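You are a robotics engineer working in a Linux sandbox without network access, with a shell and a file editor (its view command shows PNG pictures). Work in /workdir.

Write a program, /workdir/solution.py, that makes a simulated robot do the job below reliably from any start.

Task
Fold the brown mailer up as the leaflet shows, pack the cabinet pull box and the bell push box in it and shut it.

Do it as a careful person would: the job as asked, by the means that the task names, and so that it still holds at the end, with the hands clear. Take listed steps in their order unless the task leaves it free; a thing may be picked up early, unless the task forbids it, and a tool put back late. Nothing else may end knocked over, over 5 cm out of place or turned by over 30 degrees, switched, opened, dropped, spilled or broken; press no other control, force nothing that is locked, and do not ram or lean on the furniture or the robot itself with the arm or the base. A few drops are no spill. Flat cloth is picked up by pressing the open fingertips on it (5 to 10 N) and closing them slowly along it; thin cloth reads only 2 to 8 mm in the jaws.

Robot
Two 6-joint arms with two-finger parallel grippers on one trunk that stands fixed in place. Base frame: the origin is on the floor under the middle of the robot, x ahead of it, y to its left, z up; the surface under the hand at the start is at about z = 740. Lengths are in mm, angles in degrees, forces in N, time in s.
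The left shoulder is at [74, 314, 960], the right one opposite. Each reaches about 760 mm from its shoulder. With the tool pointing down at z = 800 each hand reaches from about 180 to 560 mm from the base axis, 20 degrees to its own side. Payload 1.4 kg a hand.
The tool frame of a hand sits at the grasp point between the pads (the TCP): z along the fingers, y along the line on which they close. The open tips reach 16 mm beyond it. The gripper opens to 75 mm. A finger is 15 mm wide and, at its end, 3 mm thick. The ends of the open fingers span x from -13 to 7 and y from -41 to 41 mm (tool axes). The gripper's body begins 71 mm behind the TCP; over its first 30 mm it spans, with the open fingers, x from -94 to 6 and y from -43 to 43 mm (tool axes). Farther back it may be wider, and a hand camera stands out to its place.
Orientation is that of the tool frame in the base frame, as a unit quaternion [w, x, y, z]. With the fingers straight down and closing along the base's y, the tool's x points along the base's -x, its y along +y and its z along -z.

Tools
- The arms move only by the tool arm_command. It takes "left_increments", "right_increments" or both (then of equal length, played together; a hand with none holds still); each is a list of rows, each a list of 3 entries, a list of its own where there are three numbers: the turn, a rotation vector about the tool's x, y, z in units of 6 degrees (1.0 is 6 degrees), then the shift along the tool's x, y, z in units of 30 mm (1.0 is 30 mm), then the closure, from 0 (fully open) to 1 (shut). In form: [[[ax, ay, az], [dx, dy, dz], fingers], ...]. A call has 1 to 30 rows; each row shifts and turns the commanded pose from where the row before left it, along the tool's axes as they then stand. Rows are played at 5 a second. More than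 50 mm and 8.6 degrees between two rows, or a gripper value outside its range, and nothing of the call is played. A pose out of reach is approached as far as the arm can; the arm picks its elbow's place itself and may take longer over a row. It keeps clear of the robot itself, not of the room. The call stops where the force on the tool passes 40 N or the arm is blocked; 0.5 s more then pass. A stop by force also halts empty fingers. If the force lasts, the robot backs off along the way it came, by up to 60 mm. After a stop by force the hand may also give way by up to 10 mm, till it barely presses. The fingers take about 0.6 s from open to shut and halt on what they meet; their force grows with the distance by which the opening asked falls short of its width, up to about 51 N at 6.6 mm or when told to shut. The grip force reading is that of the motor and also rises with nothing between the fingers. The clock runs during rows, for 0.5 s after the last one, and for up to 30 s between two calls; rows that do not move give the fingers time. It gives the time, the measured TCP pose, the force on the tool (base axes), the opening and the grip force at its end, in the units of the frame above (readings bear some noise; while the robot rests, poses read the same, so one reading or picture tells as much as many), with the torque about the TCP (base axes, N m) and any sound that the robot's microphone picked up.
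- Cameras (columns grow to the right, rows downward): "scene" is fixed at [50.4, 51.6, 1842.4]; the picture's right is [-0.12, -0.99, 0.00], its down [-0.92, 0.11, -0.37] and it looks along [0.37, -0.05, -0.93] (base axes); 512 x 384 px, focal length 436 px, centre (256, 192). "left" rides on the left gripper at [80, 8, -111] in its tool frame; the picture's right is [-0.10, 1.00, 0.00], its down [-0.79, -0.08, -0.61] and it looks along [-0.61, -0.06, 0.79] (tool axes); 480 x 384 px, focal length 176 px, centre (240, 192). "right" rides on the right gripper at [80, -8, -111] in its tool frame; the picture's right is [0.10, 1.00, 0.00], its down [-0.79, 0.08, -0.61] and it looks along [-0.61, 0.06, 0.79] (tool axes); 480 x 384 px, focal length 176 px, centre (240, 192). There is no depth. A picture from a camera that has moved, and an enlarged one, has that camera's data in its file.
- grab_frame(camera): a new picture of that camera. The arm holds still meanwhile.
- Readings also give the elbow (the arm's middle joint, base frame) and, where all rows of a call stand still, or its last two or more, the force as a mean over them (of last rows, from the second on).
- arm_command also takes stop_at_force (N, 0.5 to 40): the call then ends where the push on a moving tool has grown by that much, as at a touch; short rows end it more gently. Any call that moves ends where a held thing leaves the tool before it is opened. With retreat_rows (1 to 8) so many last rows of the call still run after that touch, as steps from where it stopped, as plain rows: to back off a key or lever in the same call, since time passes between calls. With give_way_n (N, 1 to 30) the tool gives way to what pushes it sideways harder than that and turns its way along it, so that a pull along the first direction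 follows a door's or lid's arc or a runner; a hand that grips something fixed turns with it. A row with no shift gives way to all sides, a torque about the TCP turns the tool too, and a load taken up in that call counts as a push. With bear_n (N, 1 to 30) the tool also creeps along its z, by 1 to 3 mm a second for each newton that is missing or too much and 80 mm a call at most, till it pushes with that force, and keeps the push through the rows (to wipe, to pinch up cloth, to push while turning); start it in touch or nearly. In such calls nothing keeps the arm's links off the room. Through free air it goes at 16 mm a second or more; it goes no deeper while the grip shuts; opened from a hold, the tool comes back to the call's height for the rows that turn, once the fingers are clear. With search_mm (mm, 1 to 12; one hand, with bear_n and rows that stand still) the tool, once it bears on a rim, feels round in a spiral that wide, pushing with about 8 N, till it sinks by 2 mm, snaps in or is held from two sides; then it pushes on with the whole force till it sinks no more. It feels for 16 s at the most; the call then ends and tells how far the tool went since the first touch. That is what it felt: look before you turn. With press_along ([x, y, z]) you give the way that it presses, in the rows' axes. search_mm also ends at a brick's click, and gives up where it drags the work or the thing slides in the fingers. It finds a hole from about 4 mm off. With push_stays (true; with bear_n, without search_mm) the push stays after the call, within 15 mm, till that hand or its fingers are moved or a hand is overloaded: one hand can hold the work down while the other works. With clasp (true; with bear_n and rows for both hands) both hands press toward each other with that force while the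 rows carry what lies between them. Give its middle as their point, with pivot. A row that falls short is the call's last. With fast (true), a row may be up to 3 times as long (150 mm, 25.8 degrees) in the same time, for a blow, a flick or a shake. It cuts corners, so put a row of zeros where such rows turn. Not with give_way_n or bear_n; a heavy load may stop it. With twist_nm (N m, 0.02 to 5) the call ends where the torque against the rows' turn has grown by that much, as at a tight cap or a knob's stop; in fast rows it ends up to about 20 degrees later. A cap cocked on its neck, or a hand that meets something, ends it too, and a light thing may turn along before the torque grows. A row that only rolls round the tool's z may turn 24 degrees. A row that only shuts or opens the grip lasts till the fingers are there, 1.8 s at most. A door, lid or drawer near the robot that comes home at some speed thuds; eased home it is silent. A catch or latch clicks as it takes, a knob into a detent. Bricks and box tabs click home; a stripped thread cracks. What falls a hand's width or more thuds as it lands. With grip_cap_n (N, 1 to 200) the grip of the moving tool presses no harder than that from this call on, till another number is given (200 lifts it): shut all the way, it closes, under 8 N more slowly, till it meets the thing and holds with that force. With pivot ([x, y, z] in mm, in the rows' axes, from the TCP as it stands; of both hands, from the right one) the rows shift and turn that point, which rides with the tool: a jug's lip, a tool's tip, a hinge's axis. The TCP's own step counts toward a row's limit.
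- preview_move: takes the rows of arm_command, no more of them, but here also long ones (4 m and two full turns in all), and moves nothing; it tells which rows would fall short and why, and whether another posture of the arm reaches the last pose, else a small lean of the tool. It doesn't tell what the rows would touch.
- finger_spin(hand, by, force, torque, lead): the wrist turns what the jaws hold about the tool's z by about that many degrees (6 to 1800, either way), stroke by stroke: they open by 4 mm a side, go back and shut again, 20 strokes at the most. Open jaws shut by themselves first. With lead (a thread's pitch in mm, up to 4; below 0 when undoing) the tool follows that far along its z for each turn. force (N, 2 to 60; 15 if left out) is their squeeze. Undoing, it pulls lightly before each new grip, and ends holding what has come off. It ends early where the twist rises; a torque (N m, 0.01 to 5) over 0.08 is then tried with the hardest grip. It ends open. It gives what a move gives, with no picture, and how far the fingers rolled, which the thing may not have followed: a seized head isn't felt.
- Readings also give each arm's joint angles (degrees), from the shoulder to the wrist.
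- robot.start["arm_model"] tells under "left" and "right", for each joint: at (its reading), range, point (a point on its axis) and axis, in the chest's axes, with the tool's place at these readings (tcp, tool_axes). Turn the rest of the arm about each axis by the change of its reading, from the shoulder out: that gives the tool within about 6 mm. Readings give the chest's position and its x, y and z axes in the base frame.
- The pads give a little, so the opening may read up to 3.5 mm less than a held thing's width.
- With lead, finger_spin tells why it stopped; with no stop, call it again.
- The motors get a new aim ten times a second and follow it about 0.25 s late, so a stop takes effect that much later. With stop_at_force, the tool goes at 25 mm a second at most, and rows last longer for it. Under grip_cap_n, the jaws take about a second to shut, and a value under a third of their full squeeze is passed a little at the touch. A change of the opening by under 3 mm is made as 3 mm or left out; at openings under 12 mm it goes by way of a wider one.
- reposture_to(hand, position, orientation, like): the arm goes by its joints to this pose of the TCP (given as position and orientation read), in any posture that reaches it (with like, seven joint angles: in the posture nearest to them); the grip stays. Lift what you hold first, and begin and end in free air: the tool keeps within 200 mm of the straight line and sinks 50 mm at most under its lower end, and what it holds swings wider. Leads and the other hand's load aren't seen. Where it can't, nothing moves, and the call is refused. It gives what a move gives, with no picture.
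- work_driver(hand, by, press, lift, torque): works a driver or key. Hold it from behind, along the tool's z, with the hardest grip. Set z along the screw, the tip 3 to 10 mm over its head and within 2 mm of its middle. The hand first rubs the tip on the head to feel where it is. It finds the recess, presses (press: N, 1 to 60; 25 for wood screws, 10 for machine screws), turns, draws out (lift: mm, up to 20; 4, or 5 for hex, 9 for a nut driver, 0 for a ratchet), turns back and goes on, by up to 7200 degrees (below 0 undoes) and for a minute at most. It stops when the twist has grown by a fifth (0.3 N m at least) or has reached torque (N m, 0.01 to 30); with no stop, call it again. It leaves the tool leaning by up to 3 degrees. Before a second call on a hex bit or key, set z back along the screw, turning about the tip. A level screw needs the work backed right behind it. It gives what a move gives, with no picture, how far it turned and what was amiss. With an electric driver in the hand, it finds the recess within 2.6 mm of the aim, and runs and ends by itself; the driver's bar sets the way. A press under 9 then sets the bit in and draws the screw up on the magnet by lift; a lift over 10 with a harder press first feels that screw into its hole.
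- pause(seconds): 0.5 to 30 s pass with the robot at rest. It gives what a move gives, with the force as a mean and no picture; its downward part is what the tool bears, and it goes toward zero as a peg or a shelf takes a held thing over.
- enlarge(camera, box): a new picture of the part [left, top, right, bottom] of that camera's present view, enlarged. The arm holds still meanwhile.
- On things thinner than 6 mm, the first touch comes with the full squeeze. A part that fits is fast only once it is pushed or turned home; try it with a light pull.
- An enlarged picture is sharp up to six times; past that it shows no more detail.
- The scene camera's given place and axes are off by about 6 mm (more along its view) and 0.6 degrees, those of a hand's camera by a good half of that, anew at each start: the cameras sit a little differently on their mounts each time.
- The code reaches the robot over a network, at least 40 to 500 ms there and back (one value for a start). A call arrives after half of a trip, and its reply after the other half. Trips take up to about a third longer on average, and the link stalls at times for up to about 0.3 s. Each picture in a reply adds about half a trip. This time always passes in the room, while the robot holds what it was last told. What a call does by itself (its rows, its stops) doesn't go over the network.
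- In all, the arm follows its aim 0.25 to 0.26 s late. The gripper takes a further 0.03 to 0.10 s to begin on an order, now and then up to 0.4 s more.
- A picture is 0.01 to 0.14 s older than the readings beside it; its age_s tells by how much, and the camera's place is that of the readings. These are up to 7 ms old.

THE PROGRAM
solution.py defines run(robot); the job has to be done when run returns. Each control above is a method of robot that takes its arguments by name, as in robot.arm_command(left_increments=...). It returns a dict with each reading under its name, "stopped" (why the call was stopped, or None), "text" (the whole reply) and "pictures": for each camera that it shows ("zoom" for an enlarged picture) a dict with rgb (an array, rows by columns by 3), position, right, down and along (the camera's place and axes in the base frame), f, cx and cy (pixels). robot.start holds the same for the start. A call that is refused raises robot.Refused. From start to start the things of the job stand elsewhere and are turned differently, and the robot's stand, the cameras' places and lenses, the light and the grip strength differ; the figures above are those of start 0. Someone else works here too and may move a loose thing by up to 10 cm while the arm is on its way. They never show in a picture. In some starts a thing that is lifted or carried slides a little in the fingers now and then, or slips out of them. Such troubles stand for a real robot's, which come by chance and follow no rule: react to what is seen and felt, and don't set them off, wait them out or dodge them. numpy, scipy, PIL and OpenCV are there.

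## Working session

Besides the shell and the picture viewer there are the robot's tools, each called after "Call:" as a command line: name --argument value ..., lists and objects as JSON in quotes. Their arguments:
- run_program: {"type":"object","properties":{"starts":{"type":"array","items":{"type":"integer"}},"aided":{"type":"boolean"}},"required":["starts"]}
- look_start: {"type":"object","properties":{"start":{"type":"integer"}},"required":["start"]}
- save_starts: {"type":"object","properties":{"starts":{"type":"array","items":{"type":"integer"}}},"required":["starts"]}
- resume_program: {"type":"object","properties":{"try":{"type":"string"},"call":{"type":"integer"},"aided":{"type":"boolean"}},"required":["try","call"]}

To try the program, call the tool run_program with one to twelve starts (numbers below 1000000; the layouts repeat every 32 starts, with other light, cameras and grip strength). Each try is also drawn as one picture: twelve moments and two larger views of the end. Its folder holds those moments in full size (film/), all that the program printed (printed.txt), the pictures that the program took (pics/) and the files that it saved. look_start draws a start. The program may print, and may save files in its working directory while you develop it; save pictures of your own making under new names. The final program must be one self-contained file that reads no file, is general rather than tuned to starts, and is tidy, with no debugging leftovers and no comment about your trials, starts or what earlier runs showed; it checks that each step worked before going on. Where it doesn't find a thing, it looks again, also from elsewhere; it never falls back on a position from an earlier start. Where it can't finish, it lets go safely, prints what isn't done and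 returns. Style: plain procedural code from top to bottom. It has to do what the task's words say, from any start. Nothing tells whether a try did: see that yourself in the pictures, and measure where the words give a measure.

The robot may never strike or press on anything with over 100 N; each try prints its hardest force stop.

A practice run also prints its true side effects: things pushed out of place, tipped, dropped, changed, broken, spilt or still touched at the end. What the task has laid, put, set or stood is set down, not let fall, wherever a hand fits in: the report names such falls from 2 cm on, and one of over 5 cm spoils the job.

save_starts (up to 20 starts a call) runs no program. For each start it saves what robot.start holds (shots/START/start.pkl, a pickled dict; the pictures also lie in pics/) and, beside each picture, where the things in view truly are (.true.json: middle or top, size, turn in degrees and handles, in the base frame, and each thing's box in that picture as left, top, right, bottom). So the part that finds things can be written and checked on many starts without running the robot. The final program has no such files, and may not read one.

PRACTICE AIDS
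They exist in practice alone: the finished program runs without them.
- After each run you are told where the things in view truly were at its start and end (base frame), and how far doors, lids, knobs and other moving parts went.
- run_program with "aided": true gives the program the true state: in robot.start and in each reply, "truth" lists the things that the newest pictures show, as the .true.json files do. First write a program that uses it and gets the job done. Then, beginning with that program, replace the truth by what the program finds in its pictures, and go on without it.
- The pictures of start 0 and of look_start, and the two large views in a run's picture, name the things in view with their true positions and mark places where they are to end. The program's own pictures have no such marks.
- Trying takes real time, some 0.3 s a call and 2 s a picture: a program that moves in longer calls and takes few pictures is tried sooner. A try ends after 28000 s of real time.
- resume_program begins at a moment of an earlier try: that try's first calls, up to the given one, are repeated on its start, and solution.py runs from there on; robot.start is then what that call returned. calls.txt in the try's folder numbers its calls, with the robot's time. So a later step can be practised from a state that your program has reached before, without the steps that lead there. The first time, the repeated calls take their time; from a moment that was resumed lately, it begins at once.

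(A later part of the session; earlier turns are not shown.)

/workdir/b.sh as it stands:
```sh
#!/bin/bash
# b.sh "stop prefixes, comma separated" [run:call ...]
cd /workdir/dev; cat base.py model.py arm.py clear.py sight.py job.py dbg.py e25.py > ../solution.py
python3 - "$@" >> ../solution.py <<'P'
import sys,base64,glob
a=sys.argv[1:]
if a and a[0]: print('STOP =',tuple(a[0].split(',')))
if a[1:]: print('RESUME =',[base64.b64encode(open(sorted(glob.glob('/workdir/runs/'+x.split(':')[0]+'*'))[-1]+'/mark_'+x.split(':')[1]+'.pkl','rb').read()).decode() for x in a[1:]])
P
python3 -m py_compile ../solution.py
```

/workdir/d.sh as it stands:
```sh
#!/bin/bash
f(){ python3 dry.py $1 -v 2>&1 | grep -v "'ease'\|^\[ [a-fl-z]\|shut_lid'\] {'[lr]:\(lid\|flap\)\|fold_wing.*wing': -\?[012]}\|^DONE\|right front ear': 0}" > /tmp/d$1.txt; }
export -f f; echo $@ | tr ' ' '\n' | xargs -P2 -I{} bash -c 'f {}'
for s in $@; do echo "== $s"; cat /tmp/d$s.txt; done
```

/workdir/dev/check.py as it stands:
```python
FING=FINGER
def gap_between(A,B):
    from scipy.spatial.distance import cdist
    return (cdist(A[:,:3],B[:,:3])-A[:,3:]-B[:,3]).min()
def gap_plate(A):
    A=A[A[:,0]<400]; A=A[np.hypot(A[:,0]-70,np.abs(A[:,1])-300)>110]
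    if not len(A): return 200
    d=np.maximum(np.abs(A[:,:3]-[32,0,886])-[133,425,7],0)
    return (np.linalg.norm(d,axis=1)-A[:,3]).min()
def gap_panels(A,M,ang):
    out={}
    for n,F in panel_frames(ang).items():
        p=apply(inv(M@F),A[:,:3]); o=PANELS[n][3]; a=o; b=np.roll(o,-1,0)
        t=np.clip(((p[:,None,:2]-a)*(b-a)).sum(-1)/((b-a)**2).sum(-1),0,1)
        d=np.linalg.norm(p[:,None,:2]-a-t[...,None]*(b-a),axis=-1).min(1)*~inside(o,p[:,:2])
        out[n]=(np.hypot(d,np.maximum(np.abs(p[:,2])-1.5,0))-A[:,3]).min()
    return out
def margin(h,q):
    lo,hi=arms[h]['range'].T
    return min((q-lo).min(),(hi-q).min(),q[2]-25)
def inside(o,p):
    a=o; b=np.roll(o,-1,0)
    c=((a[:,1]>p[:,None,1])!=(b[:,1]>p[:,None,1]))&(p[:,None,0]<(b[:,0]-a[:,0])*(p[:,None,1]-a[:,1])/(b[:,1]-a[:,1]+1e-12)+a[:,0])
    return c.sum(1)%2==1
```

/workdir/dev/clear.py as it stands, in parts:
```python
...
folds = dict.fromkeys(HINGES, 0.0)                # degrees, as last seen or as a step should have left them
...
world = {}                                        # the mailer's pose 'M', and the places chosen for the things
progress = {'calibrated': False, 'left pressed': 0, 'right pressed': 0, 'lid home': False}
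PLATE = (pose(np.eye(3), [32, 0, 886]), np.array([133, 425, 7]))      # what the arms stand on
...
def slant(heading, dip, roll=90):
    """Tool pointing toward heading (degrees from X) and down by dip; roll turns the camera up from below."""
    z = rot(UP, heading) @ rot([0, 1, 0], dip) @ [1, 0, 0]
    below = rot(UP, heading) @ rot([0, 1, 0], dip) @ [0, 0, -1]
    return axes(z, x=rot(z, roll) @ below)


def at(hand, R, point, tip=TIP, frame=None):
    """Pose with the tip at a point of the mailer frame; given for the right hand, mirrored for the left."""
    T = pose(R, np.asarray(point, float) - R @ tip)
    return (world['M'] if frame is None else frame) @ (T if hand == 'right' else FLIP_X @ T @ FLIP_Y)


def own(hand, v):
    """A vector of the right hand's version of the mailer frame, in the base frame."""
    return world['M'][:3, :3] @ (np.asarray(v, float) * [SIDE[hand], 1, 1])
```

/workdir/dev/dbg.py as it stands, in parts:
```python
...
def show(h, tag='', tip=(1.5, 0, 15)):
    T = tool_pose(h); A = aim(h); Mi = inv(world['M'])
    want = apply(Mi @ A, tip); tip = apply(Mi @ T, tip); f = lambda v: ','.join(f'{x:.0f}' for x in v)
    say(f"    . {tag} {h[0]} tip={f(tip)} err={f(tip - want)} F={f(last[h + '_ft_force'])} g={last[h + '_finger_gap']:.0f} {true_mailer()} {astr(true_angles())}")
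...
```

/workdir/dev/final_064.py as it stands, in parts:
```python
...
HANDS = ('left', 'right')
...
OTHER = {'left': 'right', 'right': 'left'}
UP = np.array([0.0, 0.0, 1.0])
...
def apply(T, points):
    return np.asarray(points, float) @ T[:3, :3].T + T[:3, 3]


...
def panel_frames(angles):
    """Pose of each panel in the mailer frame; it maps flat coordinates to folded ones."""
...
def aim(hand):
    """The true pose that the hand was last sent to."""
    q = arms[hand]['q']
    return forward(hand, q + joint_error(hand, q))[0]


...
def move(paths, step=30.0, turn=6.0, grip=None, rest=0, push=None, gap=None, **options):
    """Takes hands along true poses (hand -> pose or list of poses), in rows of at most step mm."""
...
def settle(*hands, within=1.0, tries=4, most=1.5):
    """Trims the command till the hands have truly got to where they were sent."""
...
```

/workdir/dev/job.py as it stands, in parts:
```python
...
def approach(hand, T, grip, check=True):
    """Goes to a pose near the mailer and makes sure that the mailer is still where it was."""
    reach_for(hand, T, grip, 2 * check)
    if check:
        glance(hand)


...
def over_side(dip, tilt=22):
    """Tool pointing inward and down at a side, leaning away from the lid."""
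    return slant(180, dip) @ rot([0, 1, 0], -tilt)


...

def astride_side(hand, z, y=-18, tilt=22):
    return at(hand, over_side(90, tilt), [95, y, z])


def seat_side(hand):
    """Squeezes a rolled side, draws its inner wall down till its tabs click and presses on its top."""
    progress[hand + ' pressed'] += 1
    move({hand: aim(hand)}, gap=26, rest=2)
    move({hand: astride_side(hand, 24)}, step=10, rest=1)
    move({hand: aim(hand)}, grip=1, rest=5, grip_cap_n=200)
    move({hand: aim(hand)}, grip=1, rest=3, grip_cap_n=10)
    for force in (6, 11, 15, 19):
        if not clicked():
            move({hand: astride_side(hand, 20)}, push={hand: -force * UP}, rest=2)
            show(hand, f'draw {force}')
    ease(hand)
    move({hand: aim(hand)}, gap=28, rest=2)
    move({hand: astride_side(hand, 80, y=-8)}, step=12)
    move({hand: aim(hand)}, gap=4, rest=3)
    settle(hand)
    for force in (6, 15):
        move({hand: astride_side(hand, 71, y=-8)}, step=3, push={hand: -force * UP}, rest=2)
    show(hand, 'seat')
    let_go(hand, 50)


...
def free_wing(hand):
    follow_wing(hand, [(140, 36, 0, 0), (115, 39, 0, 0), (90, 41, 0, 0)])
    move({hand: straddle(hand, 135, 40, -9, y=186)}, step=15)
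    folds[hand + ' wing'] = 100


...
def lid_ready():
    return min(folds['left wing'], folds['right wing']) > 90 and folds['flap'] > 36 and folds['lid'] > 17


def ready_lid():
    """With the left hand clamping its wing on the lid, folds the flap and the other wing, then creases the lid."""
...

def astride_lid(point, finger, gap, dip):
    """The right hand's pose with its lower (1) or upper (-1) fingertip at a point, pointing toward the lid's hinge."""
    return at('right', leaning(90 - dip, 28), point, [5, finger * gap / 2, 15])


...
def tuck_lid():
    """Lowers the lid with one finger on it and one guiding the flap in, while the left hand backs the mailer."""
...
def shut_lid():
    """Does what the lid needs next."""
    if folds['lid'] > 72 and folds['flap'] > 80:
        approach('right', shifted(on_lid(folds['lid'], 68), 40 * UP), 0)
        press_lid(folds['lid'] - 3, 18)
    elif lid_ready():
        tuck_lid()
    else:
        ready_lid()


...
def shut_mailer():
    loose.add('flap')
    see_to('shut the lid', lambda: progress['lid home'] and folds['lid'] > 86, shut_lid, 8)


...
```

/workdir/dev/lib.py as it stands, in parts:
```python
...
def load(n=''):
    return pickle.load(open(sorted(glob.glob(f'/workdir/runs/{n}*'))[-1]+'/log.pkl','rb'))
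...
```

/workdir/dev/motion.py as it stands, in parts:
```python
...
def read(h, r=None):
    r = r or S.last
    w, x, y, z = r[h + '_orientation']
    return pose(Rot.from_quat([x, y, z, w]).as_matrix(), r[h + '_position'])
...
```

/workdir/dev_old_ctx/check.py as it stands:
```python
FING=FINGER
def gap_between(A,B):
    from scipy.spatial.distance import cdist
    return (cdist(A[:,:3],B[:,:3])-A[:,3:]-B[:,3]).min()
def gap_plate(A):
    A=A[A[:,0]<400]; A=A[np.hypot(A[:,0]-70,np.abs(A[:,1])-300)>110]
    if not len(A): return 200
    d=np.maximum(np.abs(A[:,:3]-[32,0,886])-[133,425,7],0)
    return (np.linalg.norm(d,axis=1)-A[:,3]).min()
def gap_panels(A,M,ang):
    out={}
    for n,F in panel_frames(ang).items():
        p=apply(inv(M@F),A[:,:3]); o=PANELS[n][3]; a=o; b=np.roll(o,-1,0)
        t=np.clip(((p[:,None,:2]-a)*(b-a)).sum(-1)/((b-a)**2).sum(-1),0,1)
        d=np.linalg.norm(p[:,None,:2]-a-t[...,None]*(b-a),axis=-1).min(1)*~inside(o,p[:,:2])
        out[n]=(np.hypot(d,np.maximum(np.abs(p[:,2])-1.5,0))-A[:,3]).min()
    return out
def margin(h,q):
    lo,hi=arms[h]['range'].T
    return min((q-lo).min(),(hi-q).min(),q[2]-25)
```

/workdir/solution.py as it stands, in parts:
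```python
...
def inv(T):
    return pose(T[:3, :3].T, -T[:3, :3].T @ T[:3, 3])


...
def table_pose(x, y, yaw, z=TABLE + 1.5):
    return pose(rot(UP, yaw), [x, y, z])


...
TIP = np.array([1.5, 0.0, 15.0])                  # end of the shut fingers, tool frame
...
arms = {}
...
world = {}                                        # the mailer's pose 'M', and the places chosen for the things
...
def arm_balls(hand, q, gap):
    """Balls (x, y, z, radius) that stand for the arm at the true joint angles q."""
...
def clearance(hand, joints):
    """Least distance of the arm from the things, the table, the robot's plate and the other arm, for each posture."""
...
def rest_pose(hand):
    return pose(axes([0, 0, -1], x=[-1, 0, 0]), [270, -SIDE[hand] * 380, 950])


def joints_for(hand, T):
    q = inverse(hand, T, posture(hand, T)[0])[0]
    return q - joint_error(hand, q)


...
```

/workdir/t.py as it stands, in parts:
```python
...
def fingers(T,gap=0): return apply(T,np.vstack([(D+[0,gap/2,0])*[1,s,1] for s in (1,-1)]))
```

```bash
cd /workdir && cat dry.py | head -150; ls runs/061_start184 | head -50; grep -n "shut the lid" -A12 runs/061_start190/trace.txt | head -90
```

```text
# kinematic dry run of solution.py with perception stubbed out: dry.py START [-v]
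import sys,pickle,runpy,numpy as np,os,json,glob
from scipy.spatial.transform import Rotation as R
st=pickle.load(open(f'/workdir/shots/{sys.argv[1]}/start.pkl','rb')); TR={}
for f in glob.glob(f'/workdir/shots/{sys.argv[1]}/pics/*.true.json'):
    for t in json.load(open(f))['things']: TR[t['name']]=t
os.makedirs(f'/tmp/dry{sys.argv[1]}',exist_ok=True); os.chdir(f'/tmp/dry{sys.argv[1]}')
G=runpy.run_path('/workdir/solution.py',init_globals={'NO_TRACE':1}); g=G['run'].__globals__
exec(open('/workdir/dev/check.py').read(),g)
W=g['world']; TH=g['things']; H=g['HANDS']; step=['']
class Robot:
    class Refused(Exception): pass
    start=st
    def __init__(s):
        s.s={k:v for k,v in st.items() if k not in('pictures','arm_model')}; s.T={}; s.n=0; s.held={h:0 for h in H}
        for h in H:
            w,x,y,z=st[h+'_orientation']; s.T[h]=g['pose'](R.from_quat([x,y,z,w]).as_matrix(),st[h+'_position'])
    def arm_command(s,**k):
        worst=[999]*5; n=max(len(k.get(h+'_increments') or []) for h in H)
        if not hasattr(s,'q'): s.q={h:g['read_joints'](h) for h in H}; s.gap={h:75 for h in H}
        TT=dict(s.T); hit={}
        for i in range(n):
            for h in H:
                if k.get(h+'_increments'):
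                    a,d,f=k[h+'_increments'][i]; TT[h]=TT[h]@g['twist'](np.r_[np.array(d)*30,np.array(a)*6]); s.q[h]=g['inverse'](h,TT[h],s.q[h],False)[0]; s.gap[h]=75*(1-f)
            if i%3==0 or i==n-1:
                B={h:g['arm_balls'](h,s.q[h],s.gap[h]) for h in H}
                for h in H:
                    if k.get(h+'_increments'):
                        A=g['arm_balls'](h,s.q[h]-g['arms'][h]['lean'],s.gap[h])
                        for nm,v in TH.items():
                            if nm in('foot','face') or g['in_mailer'](nm) is None and 'aside' not in step[0] and 'pack' not in step[0]: hit[h[0]+':'+nm[:4]]=min(g['gap_to_block'](A,*v).min()-5,hit.get(h[0]+':'+nm[:4],99))
                        A=A[:len(g['FINGER'])*2+len(g['BODY'])]; A=A[A[:,3]>0]
                        for nm,v in g['gap_panels'](A,W['M'],g['folds']).items(): hit[h[0]+':'+nm]=min(v,hit.get(h[0]+':'+nm,99))
                worst=np.minimum(worst,[g['gap_between'](B['left'],B['right']),min(map(g['gap_plate'],B.values())),g['margin']('left',s.q['left']),g['margin']('right',s.q['right']),999])
        s.n+=1
        hit={k:round(v) for k,v in hit.items() if v<0}
        fn=[f.function for f in __import__('inspect').stack(0)[2:9] if f.function not in('send','move','reach_for','f','<lambda>','see_to','do_job','run','<module>')]
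        if hit: print('  !!',step[0],fn,hit)
        if worst[0]<0 or worst[1]<10 or min(worst[2:])<2: print(__import__("inspect").stack(0)[4].lineno,'  !!',step[0],fn,'arms,plate,jl,jr',np.round(worst[:4]),s.q['left'].round() if worst[2]<2 else '',s.q['right'].round() if worst[3]<2 else '')
        for h in H:
            rows=k.get(h+'_increments')
            if not rows: continue
            assert len(rows)<=30
            for a,d,f in rows:
                assert np.linalg.norm(a)*6<=8.6 and np.linalg.norm(d)*30<=50 and 0<=f<=1,(a,d,f)
                s.T[h]=s.T[h]@g['twist'](np.r_[np.array(d)*30,np.array(a)*6])
            if 'grip_cap_n' in k: s.held[h]={12:66,15:48,10:8,200:8}[k['grip_cap_n']]
            if f<1: s.held[h]=0
            q=g['arms'][h]['q']; T=g['forward'](h,q)[0]
            x,y,z,w=R.from_matrix(T[:3,:3]).as_quat(); s.s[h+'_orientation']=[w,x,y,z]; s.s[h+'_position']=list(T[:3,3]); s.s[h+'_joint angles']=list(np.insert(q,2,0)); s.s[h+'_finger_gap']=max(75*(1-f),s.held[h])
        s.s['t']=round(s.s['t']+n*.2+.7,1); return dict(s.s,pictures={},stopped=None,text='',heard='click, click' if k.get('grip_cap_n')==10 else None)
    def resume(s,S):
        s.s=dict(S['last']); s.T={h:S['arms'][h]['sent'] for h in H}; s.q={h:S['arms'][h]['q'] for h in H}; s.gap={h:75*(1-S['arms'][h]['grip']) for h in H}
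    def reposture_to(s,**k): return dict(s.s)
    def pause(s,seconds): s.s['t']+=seconds; return dict(s.s)
tp=g['table_pose']; TRUE={n:tp(*TR[n]['centre'][:2],TR[n]['yaw'],750) for n in g['ITEMS']}
def mark(n):
    step[0]=n
    if '-v' in sys.argv: print('[',n,round(g['last']['t']))
def look(hands=H):
    for turn in (0,35)[:3-len(hands)]: g['swing']({h:g['look_pose'](h,145+turn) for h in hands},grip=0,rest=2)
    return []
def fit_item(views,name,T,reach): TH[name]=(TRUE[name],g['ITEMS'][name][1]); return True
real={k:g[k] for k in('release','drag','find_leaflet','push_bell_box','draw_bell_box','roll_side','pick','drag_blank')}
def pick(hand,name,*a):
    T=real['pick'](hand,name,*a); TRUE['in hand']=(name,g['inv'](T)@TRUE[name]); return T
def release(hand,gap):
    n,D=TRUE['in hand']; P=g['aim'](hand)@D; TRUE[n]=tp(*P[:2,3],g['yaw_of'](P),750); real['release'](hand,gap)
def drag(tracks,force,check):
    real['drag'](tracks,force,check)
    if len(tracks)==1:
        for h,t in tracks.items():
            n=[n for n in g['ITEMS'] if g['hand_for'](n)==h][0]; TRUE[n]=g['shifted'](TRUE[n],t[-1]-t[0])
    else:
        a,b=tracks.values(); ang=lambda v:np.degrees(np.arctan2(v[1],v[0])); Rz=g['rot'](g['UP'],ang(a[-1]-b[-1])-ang(a[0]-b[0])); W['M']=g['pose'](Rz,a[-1]-Rz@a[0])@W['M']
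def slide(end):
    real['push_bell_box' if end<-20 else 'draw_bell_box'](end); n='bell push box'; TRUE[n]=W['M']@g['twist']([10,-33 if end<-20 else end,10,0,0,0]); fit_item(0,n,0,0)
def roll_side(hand,*a):
    if os.environ.get('CURL'): g['folds'].update({hand+' outer':49,hand+' top':37,hand+' inner':56})
    real['roll_side'](hand,*a)
def take_stock():
    m=TR['brown mailer']; W['M']=tp(*m['centre'][:2],m['yaw'])
    for n in g['ITEMS']: fit_item(0,n,0,0)
    L=json.load(open('/workdir/dev/leaflets.json'))[sys.argv[1]]; T=tp(*L,740)
    TH.update(foot=(T,np.array([210,97,3])),face=(T@g['twist']([0,-20,133,-29.5,0,0]),np.array([210,4,153])))
    g['survey'](); g['calibrate'](4,3)
rpress=g['press_lid']
def press_lid(*a): rpress(*a); g['progress']['lid home']=True; g['folds']['lid']=91
g.update(press_lid=press_lid,mark=mark,look=look,glance=lambda h:0,take=lambda *a:0,fit_item=fit_item,solve_calibration=lambda v:9,release=release,drag=drag,pick=pick,take_stock=take_stock,push_bell_box=slide,draw_bell_box=slide,roll_side=roll_side,save=lambda:0,show=lambda *a:0,where=lambda:0)
REC=[]; rmove=g['move']
def move(paths,*a,**k):
    fn=[f.function for f in __import__('inspect').stack(0)[1:6]]
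    rmove(paths,*a,**k)
    for h,p in paths.items():
        for T in ([p] if isinstance(p,np.ndarray) else p): REC.append((step[0],fn,h,g['inv'](W['M'])@T,75*(1-g['arms'][h]['grip'])))
rreach=g['reach_for']
def reach_for(h,T,*a):
    rreach(h,T,*a); REC.append((step[0],[f.function for f in __import__('inspect').stack(0)[1:6]],h,g['inv'](W['M'])@T,75*(1-g['arms'][h]['grip'])))
g.update(move=move,reach_for=reach_for)
r=Robot(); G['run'](r); pickle.dump(REC,open('rec.pkl','wb')); print('dry ok, t=',r.s['t'],'calls',r.n)
calls.txt
film
film.png
log.pkl
mark_104.pkl
mark_137.pkl
mark_156.pkl
mark_175.pkl
mark_191.pkl
mark_216.pkl
mark_249.pkl
mark_282.pkl
mark_335.pkl
mark_35.pkl
mark_395.pkl
mark_428.pkl
mark_460.pkl
mark_519.pkl
mark_55.pkl
mark_570.pkl
mark_596.pkl
mark_615.pkl
mark_641.pkl
mark_670.pkl
mark_76.pkl
mark_760.pkl
mark_799.pkl
mark_837.pkl
mark_882.pkl
mark_90.pkl
mark_923.pkl
mark_936.pkl
pics
printed.txt
solution.py
trace.txt
215:[shut the lid @681 t=1152 cpu=39]
216-    . pinch r tip=55,-63,42 err=0,-1,0 F=0,0,-0 g=2 421,-3,742,-91,0 
217-    . lean r tip=59,-65,40 err=4,-4,-2 F=-0,-2,13 g=2 433,5,741,-93,0 
218-look #113 0.72 440,9,-92 
219-    . wing 15 l tip=-127,58,113 err=2,-6,-2 F=8,3,-2 g=14 433,5,742,-93,0 LW=15
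220-    . wing 40 l tip=-119,50,112 err=1,-7,-2 F=8,5,-2 g=30 433,5,742,-93,0 LW=35 lid=4
221-    . wing 65 l tip=-104,50,120 err=3,-1,2 F=8,6,-1 g=40 432,6,742,-92,1 LW=58 lid=6
222-    . wing 90 l tip=-87,43,124 err=3,-3,1 F=5,4,-2 g=48 432,5,742,-92,0 LW=96
223-    . wing 115 l tip=-70,43,130 err=4,-3,1 F=6,3,-1 g=38 433,5,742,-93,0 LW=118
224-    . wing 138 l tip=-65,48,131 err=-2,-3,-3 F=-1,3,-3 g=29 433,5,742,-93,0 LW=134
225-    . pinch l tip=-64,59,132 err=-7,-2,-2 F=-2,5,1 g=5 433,5,742,-93,0 LW=172
226-look #115 0.79 442,3,-91 LW=171
227-    . pinch r tip=65,64,207 err=0,1,0 F=-6,-0,0 g=2 435,2,742,-91,0 LW=172
--
245:[shut the lid @766 t=1295 cpu=44]
246-    . tuck (48, 72) r tip=7,-42,143 err=2,-0,-2 F=-2,0,6 g=37 439,-14,741,-87,0 flap=66 LW=103 lid=51 RW=96
247-    . tuck (50, 88) r tip=7,-43,128 err=2,-4,-6 F=-5,0,0 g=37 439,-14,741,-87,0 flap=80 LW=103 lid=57 RW=96
248-    . tuck (52, 103) r tip=7,-34,123 err=2,0,-2 F=-6,-2,0 g=37 439,-14,741,-87,0 flap=106 LW=103 lid=57 RW=96
249-    . tuck (55, 115) r tip=9,-29,115 err=4,1,-1 F=-12,-6,5 g=38 441,-16,741,-85,0 flap=115 LW=103 lid=60 RW=96
250-    . tuck (62, 115) r tip=9,-33,101 err=4,1,-2 F=-6,-3,7 g=38 441,-16,741,-85,0 flap=115 LW=103 lid=67 RW=96
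251-    . tuck (69, 112) r tip=3,-35,90 err=-1,3,1 F=1,2,0 g=37 441,-16,741,-85,0 flap=115 LW=103 lid=69 RW=96
252-    . home r tip=10,-64,55 err=6,-2,-6 F=1,0,11 g=75 440,-16,741,-85,0 LW=103 lid=91 RW=96
253-look #122 0.88 447,-15,-85 flap=101 LW=105 lid=91 RW=96
254-DONE
```

```bash
cd /workdir && for d in runs/061_* runs/060_* runs/063*; do grep -B1 "shut the lid" $d/trace.txt | grep "LW=" | head -2 | cut -c1-150; done; sed -n 227,245p runs/061_start190/trace.txt; grep -h "seat " runs/061_*/trace.txt | cut -c1-140 | head -30
```

```text
look #118 0.84 428,5,-91 LW=-3 RW=23
look #127 0.80 440,-13,-89 flap=44 LW=103 lid=25 RW=99
look #141 0.77 446,-12,-88 flap=45 LW=104 lid=28 RW=98
look #123 0.78 416,5,-89 LW=-3
look #128 0.79 442,3,-96 LW=70
look #110 0.81 431,5,-90 LW=-3
look #115 0.78 429,-5,-90 LW=32
look #119 0.77 445,-14,-85 flap=46 LW=103 lid=27 RW=94
look #113 0.81 429,1,-89 LW=-3 RW=18
look #118 0.79 447,-5,-97 LW=75 RW=17
look #128 0.80 444,-19,-89 flap=45 LW=103 lid=27 RW=95
look #108 0.80 428,1,-90 LW=-3 RW=21
look #117 0.79 441,-12,-88 flap=45 LW=103 lid=25 RW=95
look #132 0.79 423,10,-90 LW=-3
look #141 0.78 430,-14,-88 flap=47 LW=104 lid=25 RW=97
look #116 0.78 440,-11,-87 flap=47 LW=104 lid=27 RW=96
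look #119 0.75 452,-11,-84 flap=47 LW=101 lid=54 RW=97
look #122 0.73 436,-6,-87 flap=45 LW=104 lid=24 RW=97
look #119 0.77 446,-11,-87 flap=46 LW=104 lid=28 RW=95
look #128 0.82 438,-1,-94 LW=31 RW=20
look #137 0.76 453,-9,-88 flap=45 LW=103 lid=28 RW=96
look #107 0.82 433,3,-89 LW=-3 lid=-6 RW=15
look #112 0.83 443,7,-93 LW=13 RW=16
look #132 0.81 441,6,-92 LW=21 RW=26
look #141 0.76 438,-4,-88 flap=44 LW=104 lid=24 RW=98
look #113 0.77 463,-30,-86 flap=46 LW=105 lid=28 RW=97
look #114 0.83 428,5,-90 LW=-3 RW=25
look #119 0.79 418,2,-84 LW=18 RW=26
look #139 0.82 421,6,-90 LW=-3
look #148 0.78 444,-8,-88 flap=46 LW=104 lid=28 RW=97
look #123 0.75 452,-15,-87 flap=46 LW=103 lid=29 RW=95
look #112 0.79 439,1,-93 LW=41
look #121 0.75 452,-11,-86 flap=46 LW=103 lid=28 RW=95
look #104 0.78 428,9,-89 LW=-3
look #113 0.77 439,-10,-89 flap=45 LW=103 lid=27 RW=95
    . pinch r tip=65,64,207 err=0,1,0 F=-6,-0,0 g=2 435,2,742,-91,0 LW=172
    . flap r tip=67,42,187 err=2,0,-0 F=1,-3,4 g=2 435,1,742,-91,0 flap=85 LW=172
    . wing 15 r tip=130,62,112 err=2,-2,-3 F=9,-6,-2 g=15 435,1,742,-91,0 flap=48 LW=172 RW=16
    . wing 40 r tip=117,49,114 err=-2,-7,-1 F=8,-5,-2 g=30 435,1,742,-91,0 flap=48 LW=172 RW=49
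    . wing 65 r tip=100,44,121 err=-6,-7,3 F=6,-5,-2 g=40 435,1,742,-91,0 flap=48 LW=172 RW=77
    . wing 90 r tip=85,44,128 err=-5,-2,4 F=7,-5,-2 g=47 435,1,742,-91,0 flap=48 LW=172 RW=97
    . wing 115 r tip=72,44,131 err=-1,-2,2 F=6,-5,-2 g=38 435,1,742,-91,0 flap=48 LW=172 RW=117
    . wing 138 r tip=65,48,135 err=3,-2,0 F=-6,-3,-1 g=29 434,1,742,-91,0 flap=48 LW=172 RW=135
    . wing r tip=63,59,135 err=6,-1,0 F=-8,-3,0 g=8 434,0,742,-91,0 flap=47 LW=172 RW=169
    . wing 140 r tip=65,54,133 err=3,3,-2 F=6,-0,-2 g=28 434,0,742,-91,0 flap=47 LW=172 RW=144
    . wing 115 r tip=74,48,129 err=1,2,-1 F=6,-1,-1 g=39 434,0,742,-91,0 flap=47 LW=172 RW=122
    . wing 90 r tip=91,48,129 err=1,2,5 F=-4,1,1 g=49 434,0,742,-91,0 flap=47 LW=172 RW=96
look #117 0.79 441,1,-90 flap=48 LW=172 RW=96
    . tipped l tip=-62,4,101 err=-5,-2,-4 F=0,2,9 g=5 437,-7,741,-88,0 flap=47 LW=172 lid=54 RW=96
    . wing 140 l tip=-61,20,122 err=0,-1,-0 F=5,-1,-2 g=28 440,-14,741,-88,0 flap=47 LW=128 lid=26 RW=96
    . wing 115 l tip=-74,18,119 err=-0,-0,3 F=1,-1,2 g=39 440,-14,741,-88,0 flap=47 LW=104 lid=26 RW=96
    . wing 90 l tip=-88,21,115 err=2,-0,5 F=-4,-2,1 g=49 440,-14,741,-88,0 flap=47 LW=104 lid=26 RW=96
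look #119 0.77 446,-11,-87 flap=46 LW=104 lid=28 RW=95
[shut the lid @766 t=1295 cpu=44]
    . seat r tip=97,-18,66 err=2,-10,-5 F=1,2,17 g=3 448,12,741,-93,0 back=87.6 LBE=86 LFE=94 LO=27 LW=-3 RW=22
    . seat l tip=-97,-17,66 err=-2,-9,-5 F=-0,0,16 g=4 438,-1,741,-91,0 front=88.2 LT=86 LW=-3
    . seat r tip=98,-15,68 err=3,-7,-3 F=-2,0,15 g=4 421,0,741,-92,0 LFE=97 LO=32 LW=-3
    . seat l tip=-98,-16,68 err=-3,-8,-3 F=-0,0,16 g=4 426,-1,741,-92,0 front=87.9 LI=94 LT=86 LW=-3
    . seat r tip=98,-16,68 err=2,-8,-3 F=2,1,18 g=4 413,18,741,-88,0 LFE=94 LO=32 LW=-3 RI=95 RT=84
    . seat l tip=-97,-14,70 err=-2,-6,-1 F=0,-0,18 g=4 416,17,741,-89,0 front=88.0 LW=-3
    . seat r tip=100,-14,69 err=5,-6,-2 F=1,2,18 g=4 435,43,741,-109,0 LO=31 LW=-4 RI=95 RT=84
    . seat l tip=-98,-15,67 err=-3,-7,-5 F=2,-2,16 g=4 435,0,741,-92,0 front=88.2 LW=-4
    . seat r tip=98,-16,69 err=3,-8,-2 F=2,1,18 g=4 433,3,741,-91,0 LO=32 LW=-3 RI=99 RT=80
    . seat l tip=-95,-13,68 err=-0,-5,-3 F=3,-2,17 g=3 434,2,741,-92,0 front=87.6 LW=-3 RI=99 RT=81
    . seat r tip=97,-15,68 err=2,-7,-3 F=1,0,17 g=4 426,21,742,-88,0 LFE=94 LO=32 LW=-3 RW=17
    . seat l tip=-99,-17,69 err=-4,-9,-2 F=-1,1,16 g=3 428,16,741,-88,0 front=88.0 LI=98 LT=82 LW=-3
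    . seat r tip=97,-16,68 err=2,-8,-3 F=-0,0,16 g=4 431,-2,741,-91,0 LFE=100 LO=32 LW=-3 RI=94
    . seat l tip=-100,-15,68 err=-5,-7,-3 F=-2,-0,16 g=4 433,-4,741,-92,0 front=87.5 LW=-3
    . seat l tip=-100,-17,68 err=-5,-9,-3 F=-1,-0,17 g=4 435,-3,742,-92,0 back=89.8 front=89.4 LW=-3
    . seat l tip=-101,-18,68 err=-6,-10,-3 F=0,-2,18 g=4 435,0,742,-92,0 back=89.8 front=89.4 LW=-3
    . seat r tip=98,-17,67 err=3,-9,-4 F=-0,1,15 g=4 435,16,741,-86,0 LFE=97 LO=31 LW=-3 RW=21
    . seat l tip=-97,-15,68 err=-2,-7,-3 F=1,-1,15 g=4 432,11,741,-90,0 front=87.8 LW=-4
    . seat r tip=99,-14,69 err=4,-6,-2 F=1,-0,16 g=4 429,52,741,-107,0 LFE=100 LO=32 LW=-4 RI=97 RT=82
    . seat l tip=-98,-15,68 err=-3,-7,-3 F=-0,0,17 g=4 431,8,741,-91,0 front=88.3 LW=-4 RI=97 RT=82
    . seat r tip=97,-17,67 err=2,-9,-4 F=1,2,16 g=4 434,8,742,-87,0 LO=32 LW=-3 RI=95 RT=85 RW=23
    . seat l tip=-96,-15,68 err=-1,-7,-3 F=1,-1,16 g=3 436,4,741,-87,0 front=87.5 LW=-3
    . seat r tip=100,-17,68 err=5,-9,-3 F=1,-0,18 g=4 430,-8,741,-94,0 LO=32 LW=-3 RI=98 RT=81
    . seat l tip=-99,-17,67 err=-4,-9,-4 F=1,-2,16 g=5 427,-11,742,-94,0 front=88.4 LT=86 LW=-3 RI=98 RT=81
    . seat r tip=98,-16,69 err=3,-8,-2 F=2,0,18 g=4 422,3,741,-91,0 LFE=101 LO=32 LW=-3
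    . seat l tip=-97,-15,69 err=-2,-7,-2 F=1,-0,16 g=4 426,1,741,-92,0 front=88.2 LI=96 LT=84 LW=-3
```

```bash
cd /workdir && python3 - <<'P'
s=open('dev/job.py').read()
s=s.replace('''def astride_lid(point, finger, gap, dip):''','''def spread_wing(side):
    """Bends a wing that rests too far in back to square; the other hand pushes it with the side of its shut fingers."""
    def spot(angle, back=0):
        F = panel_frames({'back': 90, 'lid': folds['lid'], 'left wing': angle})['left wing']
        return at(hand, slant(110, 20, -90), apply(F, [-144.2, 198, 1.5]), [-14, 0, 4 + back])
    hand, start = OTHER[side], folds[side + ' wing'] + 14
    approach(hand, spot(start, 45), 1)
    progress['wings spread'] += 1
    move({hand: spot(start)}, step=10, rest=1)
    settle(hand)
    show(hand, 'inside', [-14, 0, 4])
    move({hand: spot(89)}, step=3, push={hand: own(hand, [-0.7, 0, 0])}, rest=2)
    settle(hand)
    move({hand: aim(hand)}, rest=8)
    show(hand, 'spread', [-14, 0, 4])
    move({hand: [spot(start), spot(start, 45)]}, step=8, push={hand: 0 * UP})
    folds[side + ' wing'] = 95


def astride_lid(point, finger, gap, dip):''')
s=s.replace('''    elif lid_ready():
        tuck_lid()
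    else:
        ready_lid()
''','''    elif not lid_ready():
        ready_lid()
    elif folds[curled + ' wing'] > 99.5 and folds['lid'] < 36 and progress['wings spread'] < 3:
        spread_wing(curled)
    else:
        tuck_lid()
''')
s=s.replace('''    """Does what the lid needs next."""
''','''    """Does what the lid needs next."""
    curled = max(HANDS, key=lambda side: folds[side + ' wing'])
''')
s=s.replace("min(folds['left wing'], folds['right wing']) > 90 and folds['flap'] > 36","min(folds['left wing'], folds['right wing']) > (84 if progress['wings spread'] else 90) and folds['flap'] > 36")
s=s.replace("shut_lid, 8)","shut_lid, 11)")
s=s.replace('''def astride_side(hand, z, y=-18, tilt=22):
    return at(hand, over_side(90, tilt), [95, y, z])''','''def astride_side(hand, z, y=-18, tilt=22, x=95):
    return at(hand, over_side(90, tilt), [x, y, z])''')
s=s.replace("astride_side(hand, 80, y=-8)","astride_side(hand, 80, y=-8, x=93)").replace("astride_side(hand, 71, y=-8)","astride_side(hand, 71, y=-8, x=93)")
open('dev/job.py','w').write(s)
s=open('dev/clear.py').read()
s=s.replace("'right pressed': 0, 'lid home'","'right pressed': 0, 'wings spread': 0, 'lid home'")
open('dev/clear.py','w').write(s)
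P
sed -i "s/    folds\[hand + ' wing'\] = 100/    folds[hand + ' wing'] = 100/" dev/job.py
./b.sh "" && time ./d.sh 24 8 | grep -v "^\[" | tail -40; cp dev/final_064.py /tmp/keep_final.py
```

```text
   park cabinet pull box 180 12 26
   park bell push box 180 12 32
   drag [369. 112.] -58 [-120.   92.] [135.   0.] -9
   drag [410. 110.] -56 [-120.   92.] [120. -92.] -26
   !! route right -7 106 19
   !! route right -9 79 33
   !! route right -17 14 87
   !! route left -2 80 29
   !! route left -15 14 86
  !! shut the lid ['tuck_lid', 'shut_lid', 'shut_mailer'] {'l:lid': -1}
  !! shut the lid ['tuck_lid', 'shut_lid', 'shut_mailer'] {'l:lid': -2}
  !! shut the lid ['tuck_lid', 'shut_lid', 'shut_mailer'] {'l:lid': -5}
  !! shut the lid ['tuck_lid', 'shut_lid', 'shut_mailer'] {'l:lid': -8}
  !! shut the lid ['tuck_lid', 'shut_lid', 'shut_mailer'] {'l:lid': -9}
  !! shut the lid ['tuck_lid', 'shut_lid', 'shut_mailer'] {'l:lid': -9}
  !! shut the lid ['tuck_lid', 'shut_lid', 'shut_mailer'] {'l:lid': -6}
  !! shut the lid ['tuck_lid', 'shut_lid', 'shut_mailer'] {'l:lid': -4}
dry ok, t= 1193.1 calls 515
== 8
   places [(406.0, 182.0, -48), (430.0, 55.0, -106), (424.0, 2.0, -94)]
   park cabinet pull box 0 0 25
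   park bell push box 180 0 42
   drag [406. 182.] -48 [-120.   92.] [120. -92.] 61
94   !! raise the back wall ['raise_back', 'make_walls'] arms,plate,jl,jr [499.  -1.   1.  19.] [  -7.  -19.  174.   -1.   49. -108.] 
94   !! shut the lid ['fold_flap', 'ready_lid', 'shut_lid'] arms,plate,jl,jr [152. 101.  28.   2.]  [ 13.  37. 142. -86.  26. -89.]
94   !! shut the lid ['fold_flap', 'ready_lid', 'shut_lid'] arms,plate,jl,jr [152. 101.  28.   2.]  [ 13.  37. 142. -86.  26. -89.]
  !! shut the lid ['swing', 'approach', 'fold_wing', 'ready_lid'] {'r:face': 0}
   !! route right -14 79 19
   !! route right -17 14 86
   !! route left -18 81 17
   !! route left -17 14 85
  !! shut the lid ['tuck_lid', 'shut_lid', 'shut_mailer'] {'l:lid': -1}
  !! shut the lid ['tuck_lid', 'shut_lid', 'shut_mailer'] {'l:lid': -2}
  !! shut the lid ['tuck_lid', 'shut_lid', 'shut_mailer'] {'l:lid': -5}
  !! shut the lid ['tuck_lid', 'shut_lid', 'shut_mailer'] {'l:lid': -8}
  !! shut the lid ['tuck_lid', 'shut_lid', 'shut_mailer'] {'l:lid': -9}
  !! shut the lid ['tuck_lid', 'shut_lid', 'shut_mailer'] {'l:lid': -9}
  !! shut the lid ['tuck_lid', 'shut_lid', 'shut_mailer'] {'l:lid': -6}
  !! shut the lid ['tuck_lid', 'shut_lid', 'shut_mailer'] {'l:lid': -4}
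dry ok, t= 1242.8 calls 528
real	0m31.230s
user	1m1.033s
sys	0m0.339s
```

```bash
cd /workdir && python3 dry.py 24 -v 2>&1 | tail -32 | cut -c1-160; cat dev/check.py
```

```text
[ lift the left side 614
[ roll the right side in 658
  !! roll the right side in ['ease', 'close_side', 'fold_side'] {'l:front': -4}
[ roll the left side in 731
[ pack the two boxes 801
[ pack the two boxes 845
[ pack the two boxes 867
[ pack the two boxes 912
[ shut the lid 954
  !! shut the lid ['fold_wing', 'ready_lid', 'shut_lid'] {'l:left wing': 0}
  !! shut the lid ['fold_wing', 'ready_lid', 'shut_lid'] {'r:right wing': 0}
[ shut the lid 1086
   !! route right -9 79 33
   !! route right -17 14 87
[ shut the lid 1112
   !! route left -2 80 29
   !! route left -15 14 86
[ shut the lid 1142
  !! shut the lid ['tuck_lid', 'shut_lid', 'shut_mailer'] {'l:lid': -1}
  !! shut the lid ['tuck_lid', 'shut_lid', 'shut_mailer'] {'l:lid': -2}
  !! shut the lid ['tuck_lid', 'shut_lid', 'shut_mailer'] {'l:lid': -5}
  !! shut the lid ['tuck_lid', 'shut_lid', 'shut_mailer'] {'l:lid': -8}
  !! shut the lid ['tuck_lid', 'shut_lid', 'shut_mailer'] {'l:lid': -9}
  !! shut the lid ['tuck_lid', 'shut_lid', 'shut_mailer'] {'l:lid': -9}
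  !! shut the lid ['tuck_lid', 'shut_lid', 'shut_mailer'] {'l:lid': -6}
  !! shut the lid ['tuck_lid', 'shut_lid', 'shut_mailer'] {'l:lid': -4}
  !! shut the lid ['press_lid', 'press_lid', 'tuck_lid', 'shut_lid'] {'r:flap': -12}
  !! shut the lid ['press_lid', 'press_lid', 'tuck_lid', 'shut_lid'] {'r:flap': -10}
  !! shut the lid ['ease', 'press_lid', 'press_lid', 'tuck_lid'] {'r:flap': -11}
DONE
DONE
dry ok, t= 1193.1 calls 515
FING=FINGER
def gap_between(A,B):
    from scipy.spatial.distance import cdist
    return (cdist(A[:,:3],B[:,:3])-A[:,3:]-B[:,3]).min()
def gap_plate(A):
    A=A[A[:,0]<400]; A=A[np.hypot(A[:,0]-70,np.abs(A[:,1])-300)>110]
    if not len(A): return 200
    d=np.maximum(np.abs(A[:,:3]-[32,0,886])-[133,425,7],0)
    return (np.linalg.norm(d,axis=1)-A[:,3]).min()
def gap_panels(A,M,ang):
    out={}
    for n,F in panel_frames(ang).items():
        p=apply(inv(M@F),A[:,:3]); o=PANELS[n][3]; a=o; b=np.roll(o,-1,0)
        t=np.clip(((p[:,None,:2]-a)*(b-a)).sum(-1)/((b-a)**2).sum(-1),0,1)
        d=np.linalg.norm(p[:,None,:2]-a-t[...,None]*(b-a),axis=-1).min(1)*~inside(o,p[:,:2])
        out[n]=(np.hypot(d,np.maximum(np.abs(p[:,2])-1.5,0))-A[:,3]).min()
    return out
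def margin(h,q):
    lo,hi=arms[h]['range'].T
    return min((q-lo).min(),(hi-q).min(),q[2]-25)
def inside(o,p):
    a=o; b=np.roll(o,-1,0)
    c=((a[:,1]>p[:,None,1])!=(b[:,1]>p[:,None,1]))&(p[:,None,0]<(b[:,0]-a[:,0])*(p[:,None,1]-a[:,1])/(b[:,1]-a[:,1]+1e-12)+a[:,0])
    return c.sum(1)%2==1
```

```bash
cd /workdir && cat > /tmp/sw.py <<'P'
import runpy,pickle,numpy as np,os
os.chdir('/tmp')
G=runpy.run_path('/workdir/solution.py',init_globals={'NO_TRACE':1}); g=G['run'].__globals__
exec(open('/workdir/dev/check.py').read(),g)
class R: start=pickle.load(open('/workdir/shots/24/start.pkl','rb'))
g['connect'](R()); globals().update({k:v for k,v in g.items() if not k.startswith('__')})
for h in HANDS: arms[h]['q']=joints_for(h,rest_pose(h)); arms[h]['grip']=1
folds.update({k:90 for k in folds}); folds.update({'lid':26,'flap':46,'left wing':103,'right wing':96})
for M in [(446,-11,-87),(430,-14,-88),(463,-30,-86),(436,-6,-94)]:
  world['M']=table_pose(*M)
  for hand in ('right','left'):
    folds.update({hand+' wing':96,OTHER[hand]+' wing':103})
    def spot(angle, back=0):
        F = panel_frames({'back': 90, 'lid': folds['lid'], 'left wing': angle})['left wing']
        return at(hand, slant(110, 20, -90), apply(F, [-144.2, 198, 1.5]), [-14, 0, 4 + back])
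    for a,b in ((89,0),(117,0),(117,45),(117,70),(117,100)):
        T=spot(a,b); q=joints_for(hand,T); A=arm_balls(hand,q,0); P=gap_panels(A,world['M'],folds); k=sorted(P,key=P.get)[:2]
        print(M,hand,a,b,'tip',apply(inv(world['M'])@T,TIP).round(),'margin',round(margin(hand,q)),'plate',round(gap_plate(A)),'clear',clearance(hand,[q]).round(),{n:round(P[n]) for n in k})
P
python3 /tmp/sw.py
```

```text
(446, -11, -87) right 89 0 tip [-76.  -5. 101.] margin 39 plate 37 clear [2.] {'left wing': 2, 'flap': 32}
(446, -11, -87) right 117 0 tip [-49.   1. 104.] margin 35 plate 42 clear [6.] {'left wing': 6, 'flap': 25}
(446, -11, -87) right 117 45 tip [-34. -39. 119.] margin 34 plate 30 clear [30.] {'left wing': 35, 'flap': 49}
(446, -11, -87) right 117 70 tip [-26. -61. 128.] margin 35 plate 24 clear [24.] {'left wing': 53, 'flap': 57}
(446, -11, -87) right 117 100 tip [-17. -87. 138.] margin 31 plate 17 clear [17.] {'flap': 62, 'front': 74}
(446, -11, -87) left 89 0 tip [ 76.  -5. 101.] margin 46 plate 46 clear [2.] {'right wing': 2, 'flap': 32}
(446, -11, -87) left 117 0 tip [ 49.   1. 104.] margin 44 plate 49 clear [6.] {'right wing': 6, 'flap': 25}
(446, -11, -87) left 117 45 tip [ 34. -39. 119.] margin 44 plate 36 clear [34.] {'right wing': 35, 'flap': 49}
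(446, -11, -87) left 117 70 tip [ 26. -61. 128.] margin 43 plate 24 clear [24.] {'right wing': 53, 'flap': 57}
(446, -11, -87) left 117 100 tip [ 17. -87. 138.] margin 40 plate 17 clear [17.] {'flap': 62, 'front': 74}
(430, -14, -88) right 89 0 tip [-76.  -5. 101.] margin 38 plate 27 clear [2.] {'left wing': 2, 'flap': 32}
(430, -14, -88) right 117 0 tip [-49.   1. 104.] margin 35 plate 32 clear [6.] {'left wing': 6, 'flap': 25}
(430, -14, -88) right 117 45 tip [-34. -39. 119.] margin 35 plate 23 clear [23.] {'left wing': 35, 'flap': 49}
(430, -14, -88) right 117 70 tip [-26. -61. 128.] margin 34 plate 13 clear [13.] {'left wing': 53, 'flap': 57}
(430, -14, -88) right 117 100 tip [-17. -87. 138.] margin 30 plate 14 clear [14.] {'flap': 62, 'front': 74}
(430, -14, -88) left 89 0 tip [ 76.  -5. 101.] margin 46 plate 34 clear [2.] {'right wing': 2, 'flap': 32}
(430, -14, -88) left 117 0 tip [ 49.   1. 104.] margin 43 plate 38 clear [6.] {'right wing': 6, 'flap': 25}
(430, -14, -88) left 117 45 tip [ 34. -39. 119.] margin 44 plate 24 clear [24.] {'right wing': 35, 'flap': 49}
(430, -14, -88) left 117 70 tip [ 26. -61. 128.] margin 42 plate 13 clear [13.] {'right wing': 53, 'flap': 57}
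(430, -14, -88) left 117 100 tip [ 17. -87. 138.] margin 39 plate 14 clear [14.] {'flap': 62, 'front': 74}
(463, -30, -86) right 89 0 tip [-76.  -5. 101.] margin 35 plate 47 clear [2.] {'left wing': 2, 'flap': 32}
(463, -30, -86) right 117 0 tip [-49.   1. 104.] margin 32 plate 52 clear [6.] {'left wing': 6, 'flap': 25}
(463, -30, -86) right 117 45 tip [-34. -39. 119.] margin 31 plate 35 clear [34.] {'left wing': 35, 'flap': 49}
(463, -30, -86) right 117 70 tip [-26. -61. 128.] margin 31 plate 34 clear [34.] {'left wing': 53, 'flap': 57}
(463, -30, -86) right 117 100 tip [-17. -87. 138.] margin 27 plate 25 clear [25.] {'flap': 62, 'front': 74}
(463, -30, -86) left 89 0 tip [ 76.  -5. 101.] margin 47 plate 62 clear [2.] {'right wing': 2, 'flap': 32}
(463, -30, -86) left 117 0 tip [ 49.   1. 104.] margin 45 plate 64 clear [6.] {'right wing': 6, 'flap': 25}
(463, -30, -86) left 117 45 tip [ 34. -39. 119.] margin 45 plate 46 clear [34.] {'right wing': 35, 'flap': 49}
(463, -30, -86) left 117 70 tip [ 26. -61. 128.] margin 43 plate 39 clear [39.] {'right wing': 53, 'flap': 57}
(463, -30, -86) left 117 100 tip [ 17. -87. 138.] margin 40 plate 25 clear [25.] {'flap': 62, 'front': 74}
(436, -6, -94) right 89 0 tip [-76.  -5. 101.] margin 46 plate 40 clear [3.] {'left wing': 3, 'flap': 32}
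(436, -6, -94) right 117 0 tip [-49.   1. 104.] margin 42 plate 42 clear [6.] {'left wing': 6, 'flap': 25}
(436, -6, -94) right 117 45 tip [-34. -39. 119.] margin 43 plate 31 clear [31.] {'left wing': 35, 'flap': 49}
(436, -6, -94) right 117 70 tip [-26. -61. 128.] margin 42 plate 18 clear [18.] {'left wing': 53, 'flap': 57}
(436, -6, -94) right 117 100 tip [-17. -87. 138.] margin 38 plate 14 clear [14.] {'flap': 62, 'front': 74}
(436, -6, -94) left 89 0 tip [ 76.  -5. 101.] margin 40 plate 31 clear [2.] {'right wing': 2, 'flap': 32}
(436, -6, -94) left 117 0 tip [ 49.   1. 104.] margin 37 plate 36 clear [6.] {'right wing': 6, 'flap': 25}
(436, -6, -94) left 117 45 tip [ 34. -39. 119.] margin 36 plate 28 clear [28.] {'right wing': 35, 'flap': 49}
(436, -6, -94) left 117 70 tip [ 26. -61. 128.] margin 36 plate 16 clear [16.] {'right wing': 53, 'flap': 57}
(436, -6, -94) left 117 100 tip [ 17. -87. 138.] margin 33 plate 14 clear [14.] {'flap': 62, 'front': 74}
```

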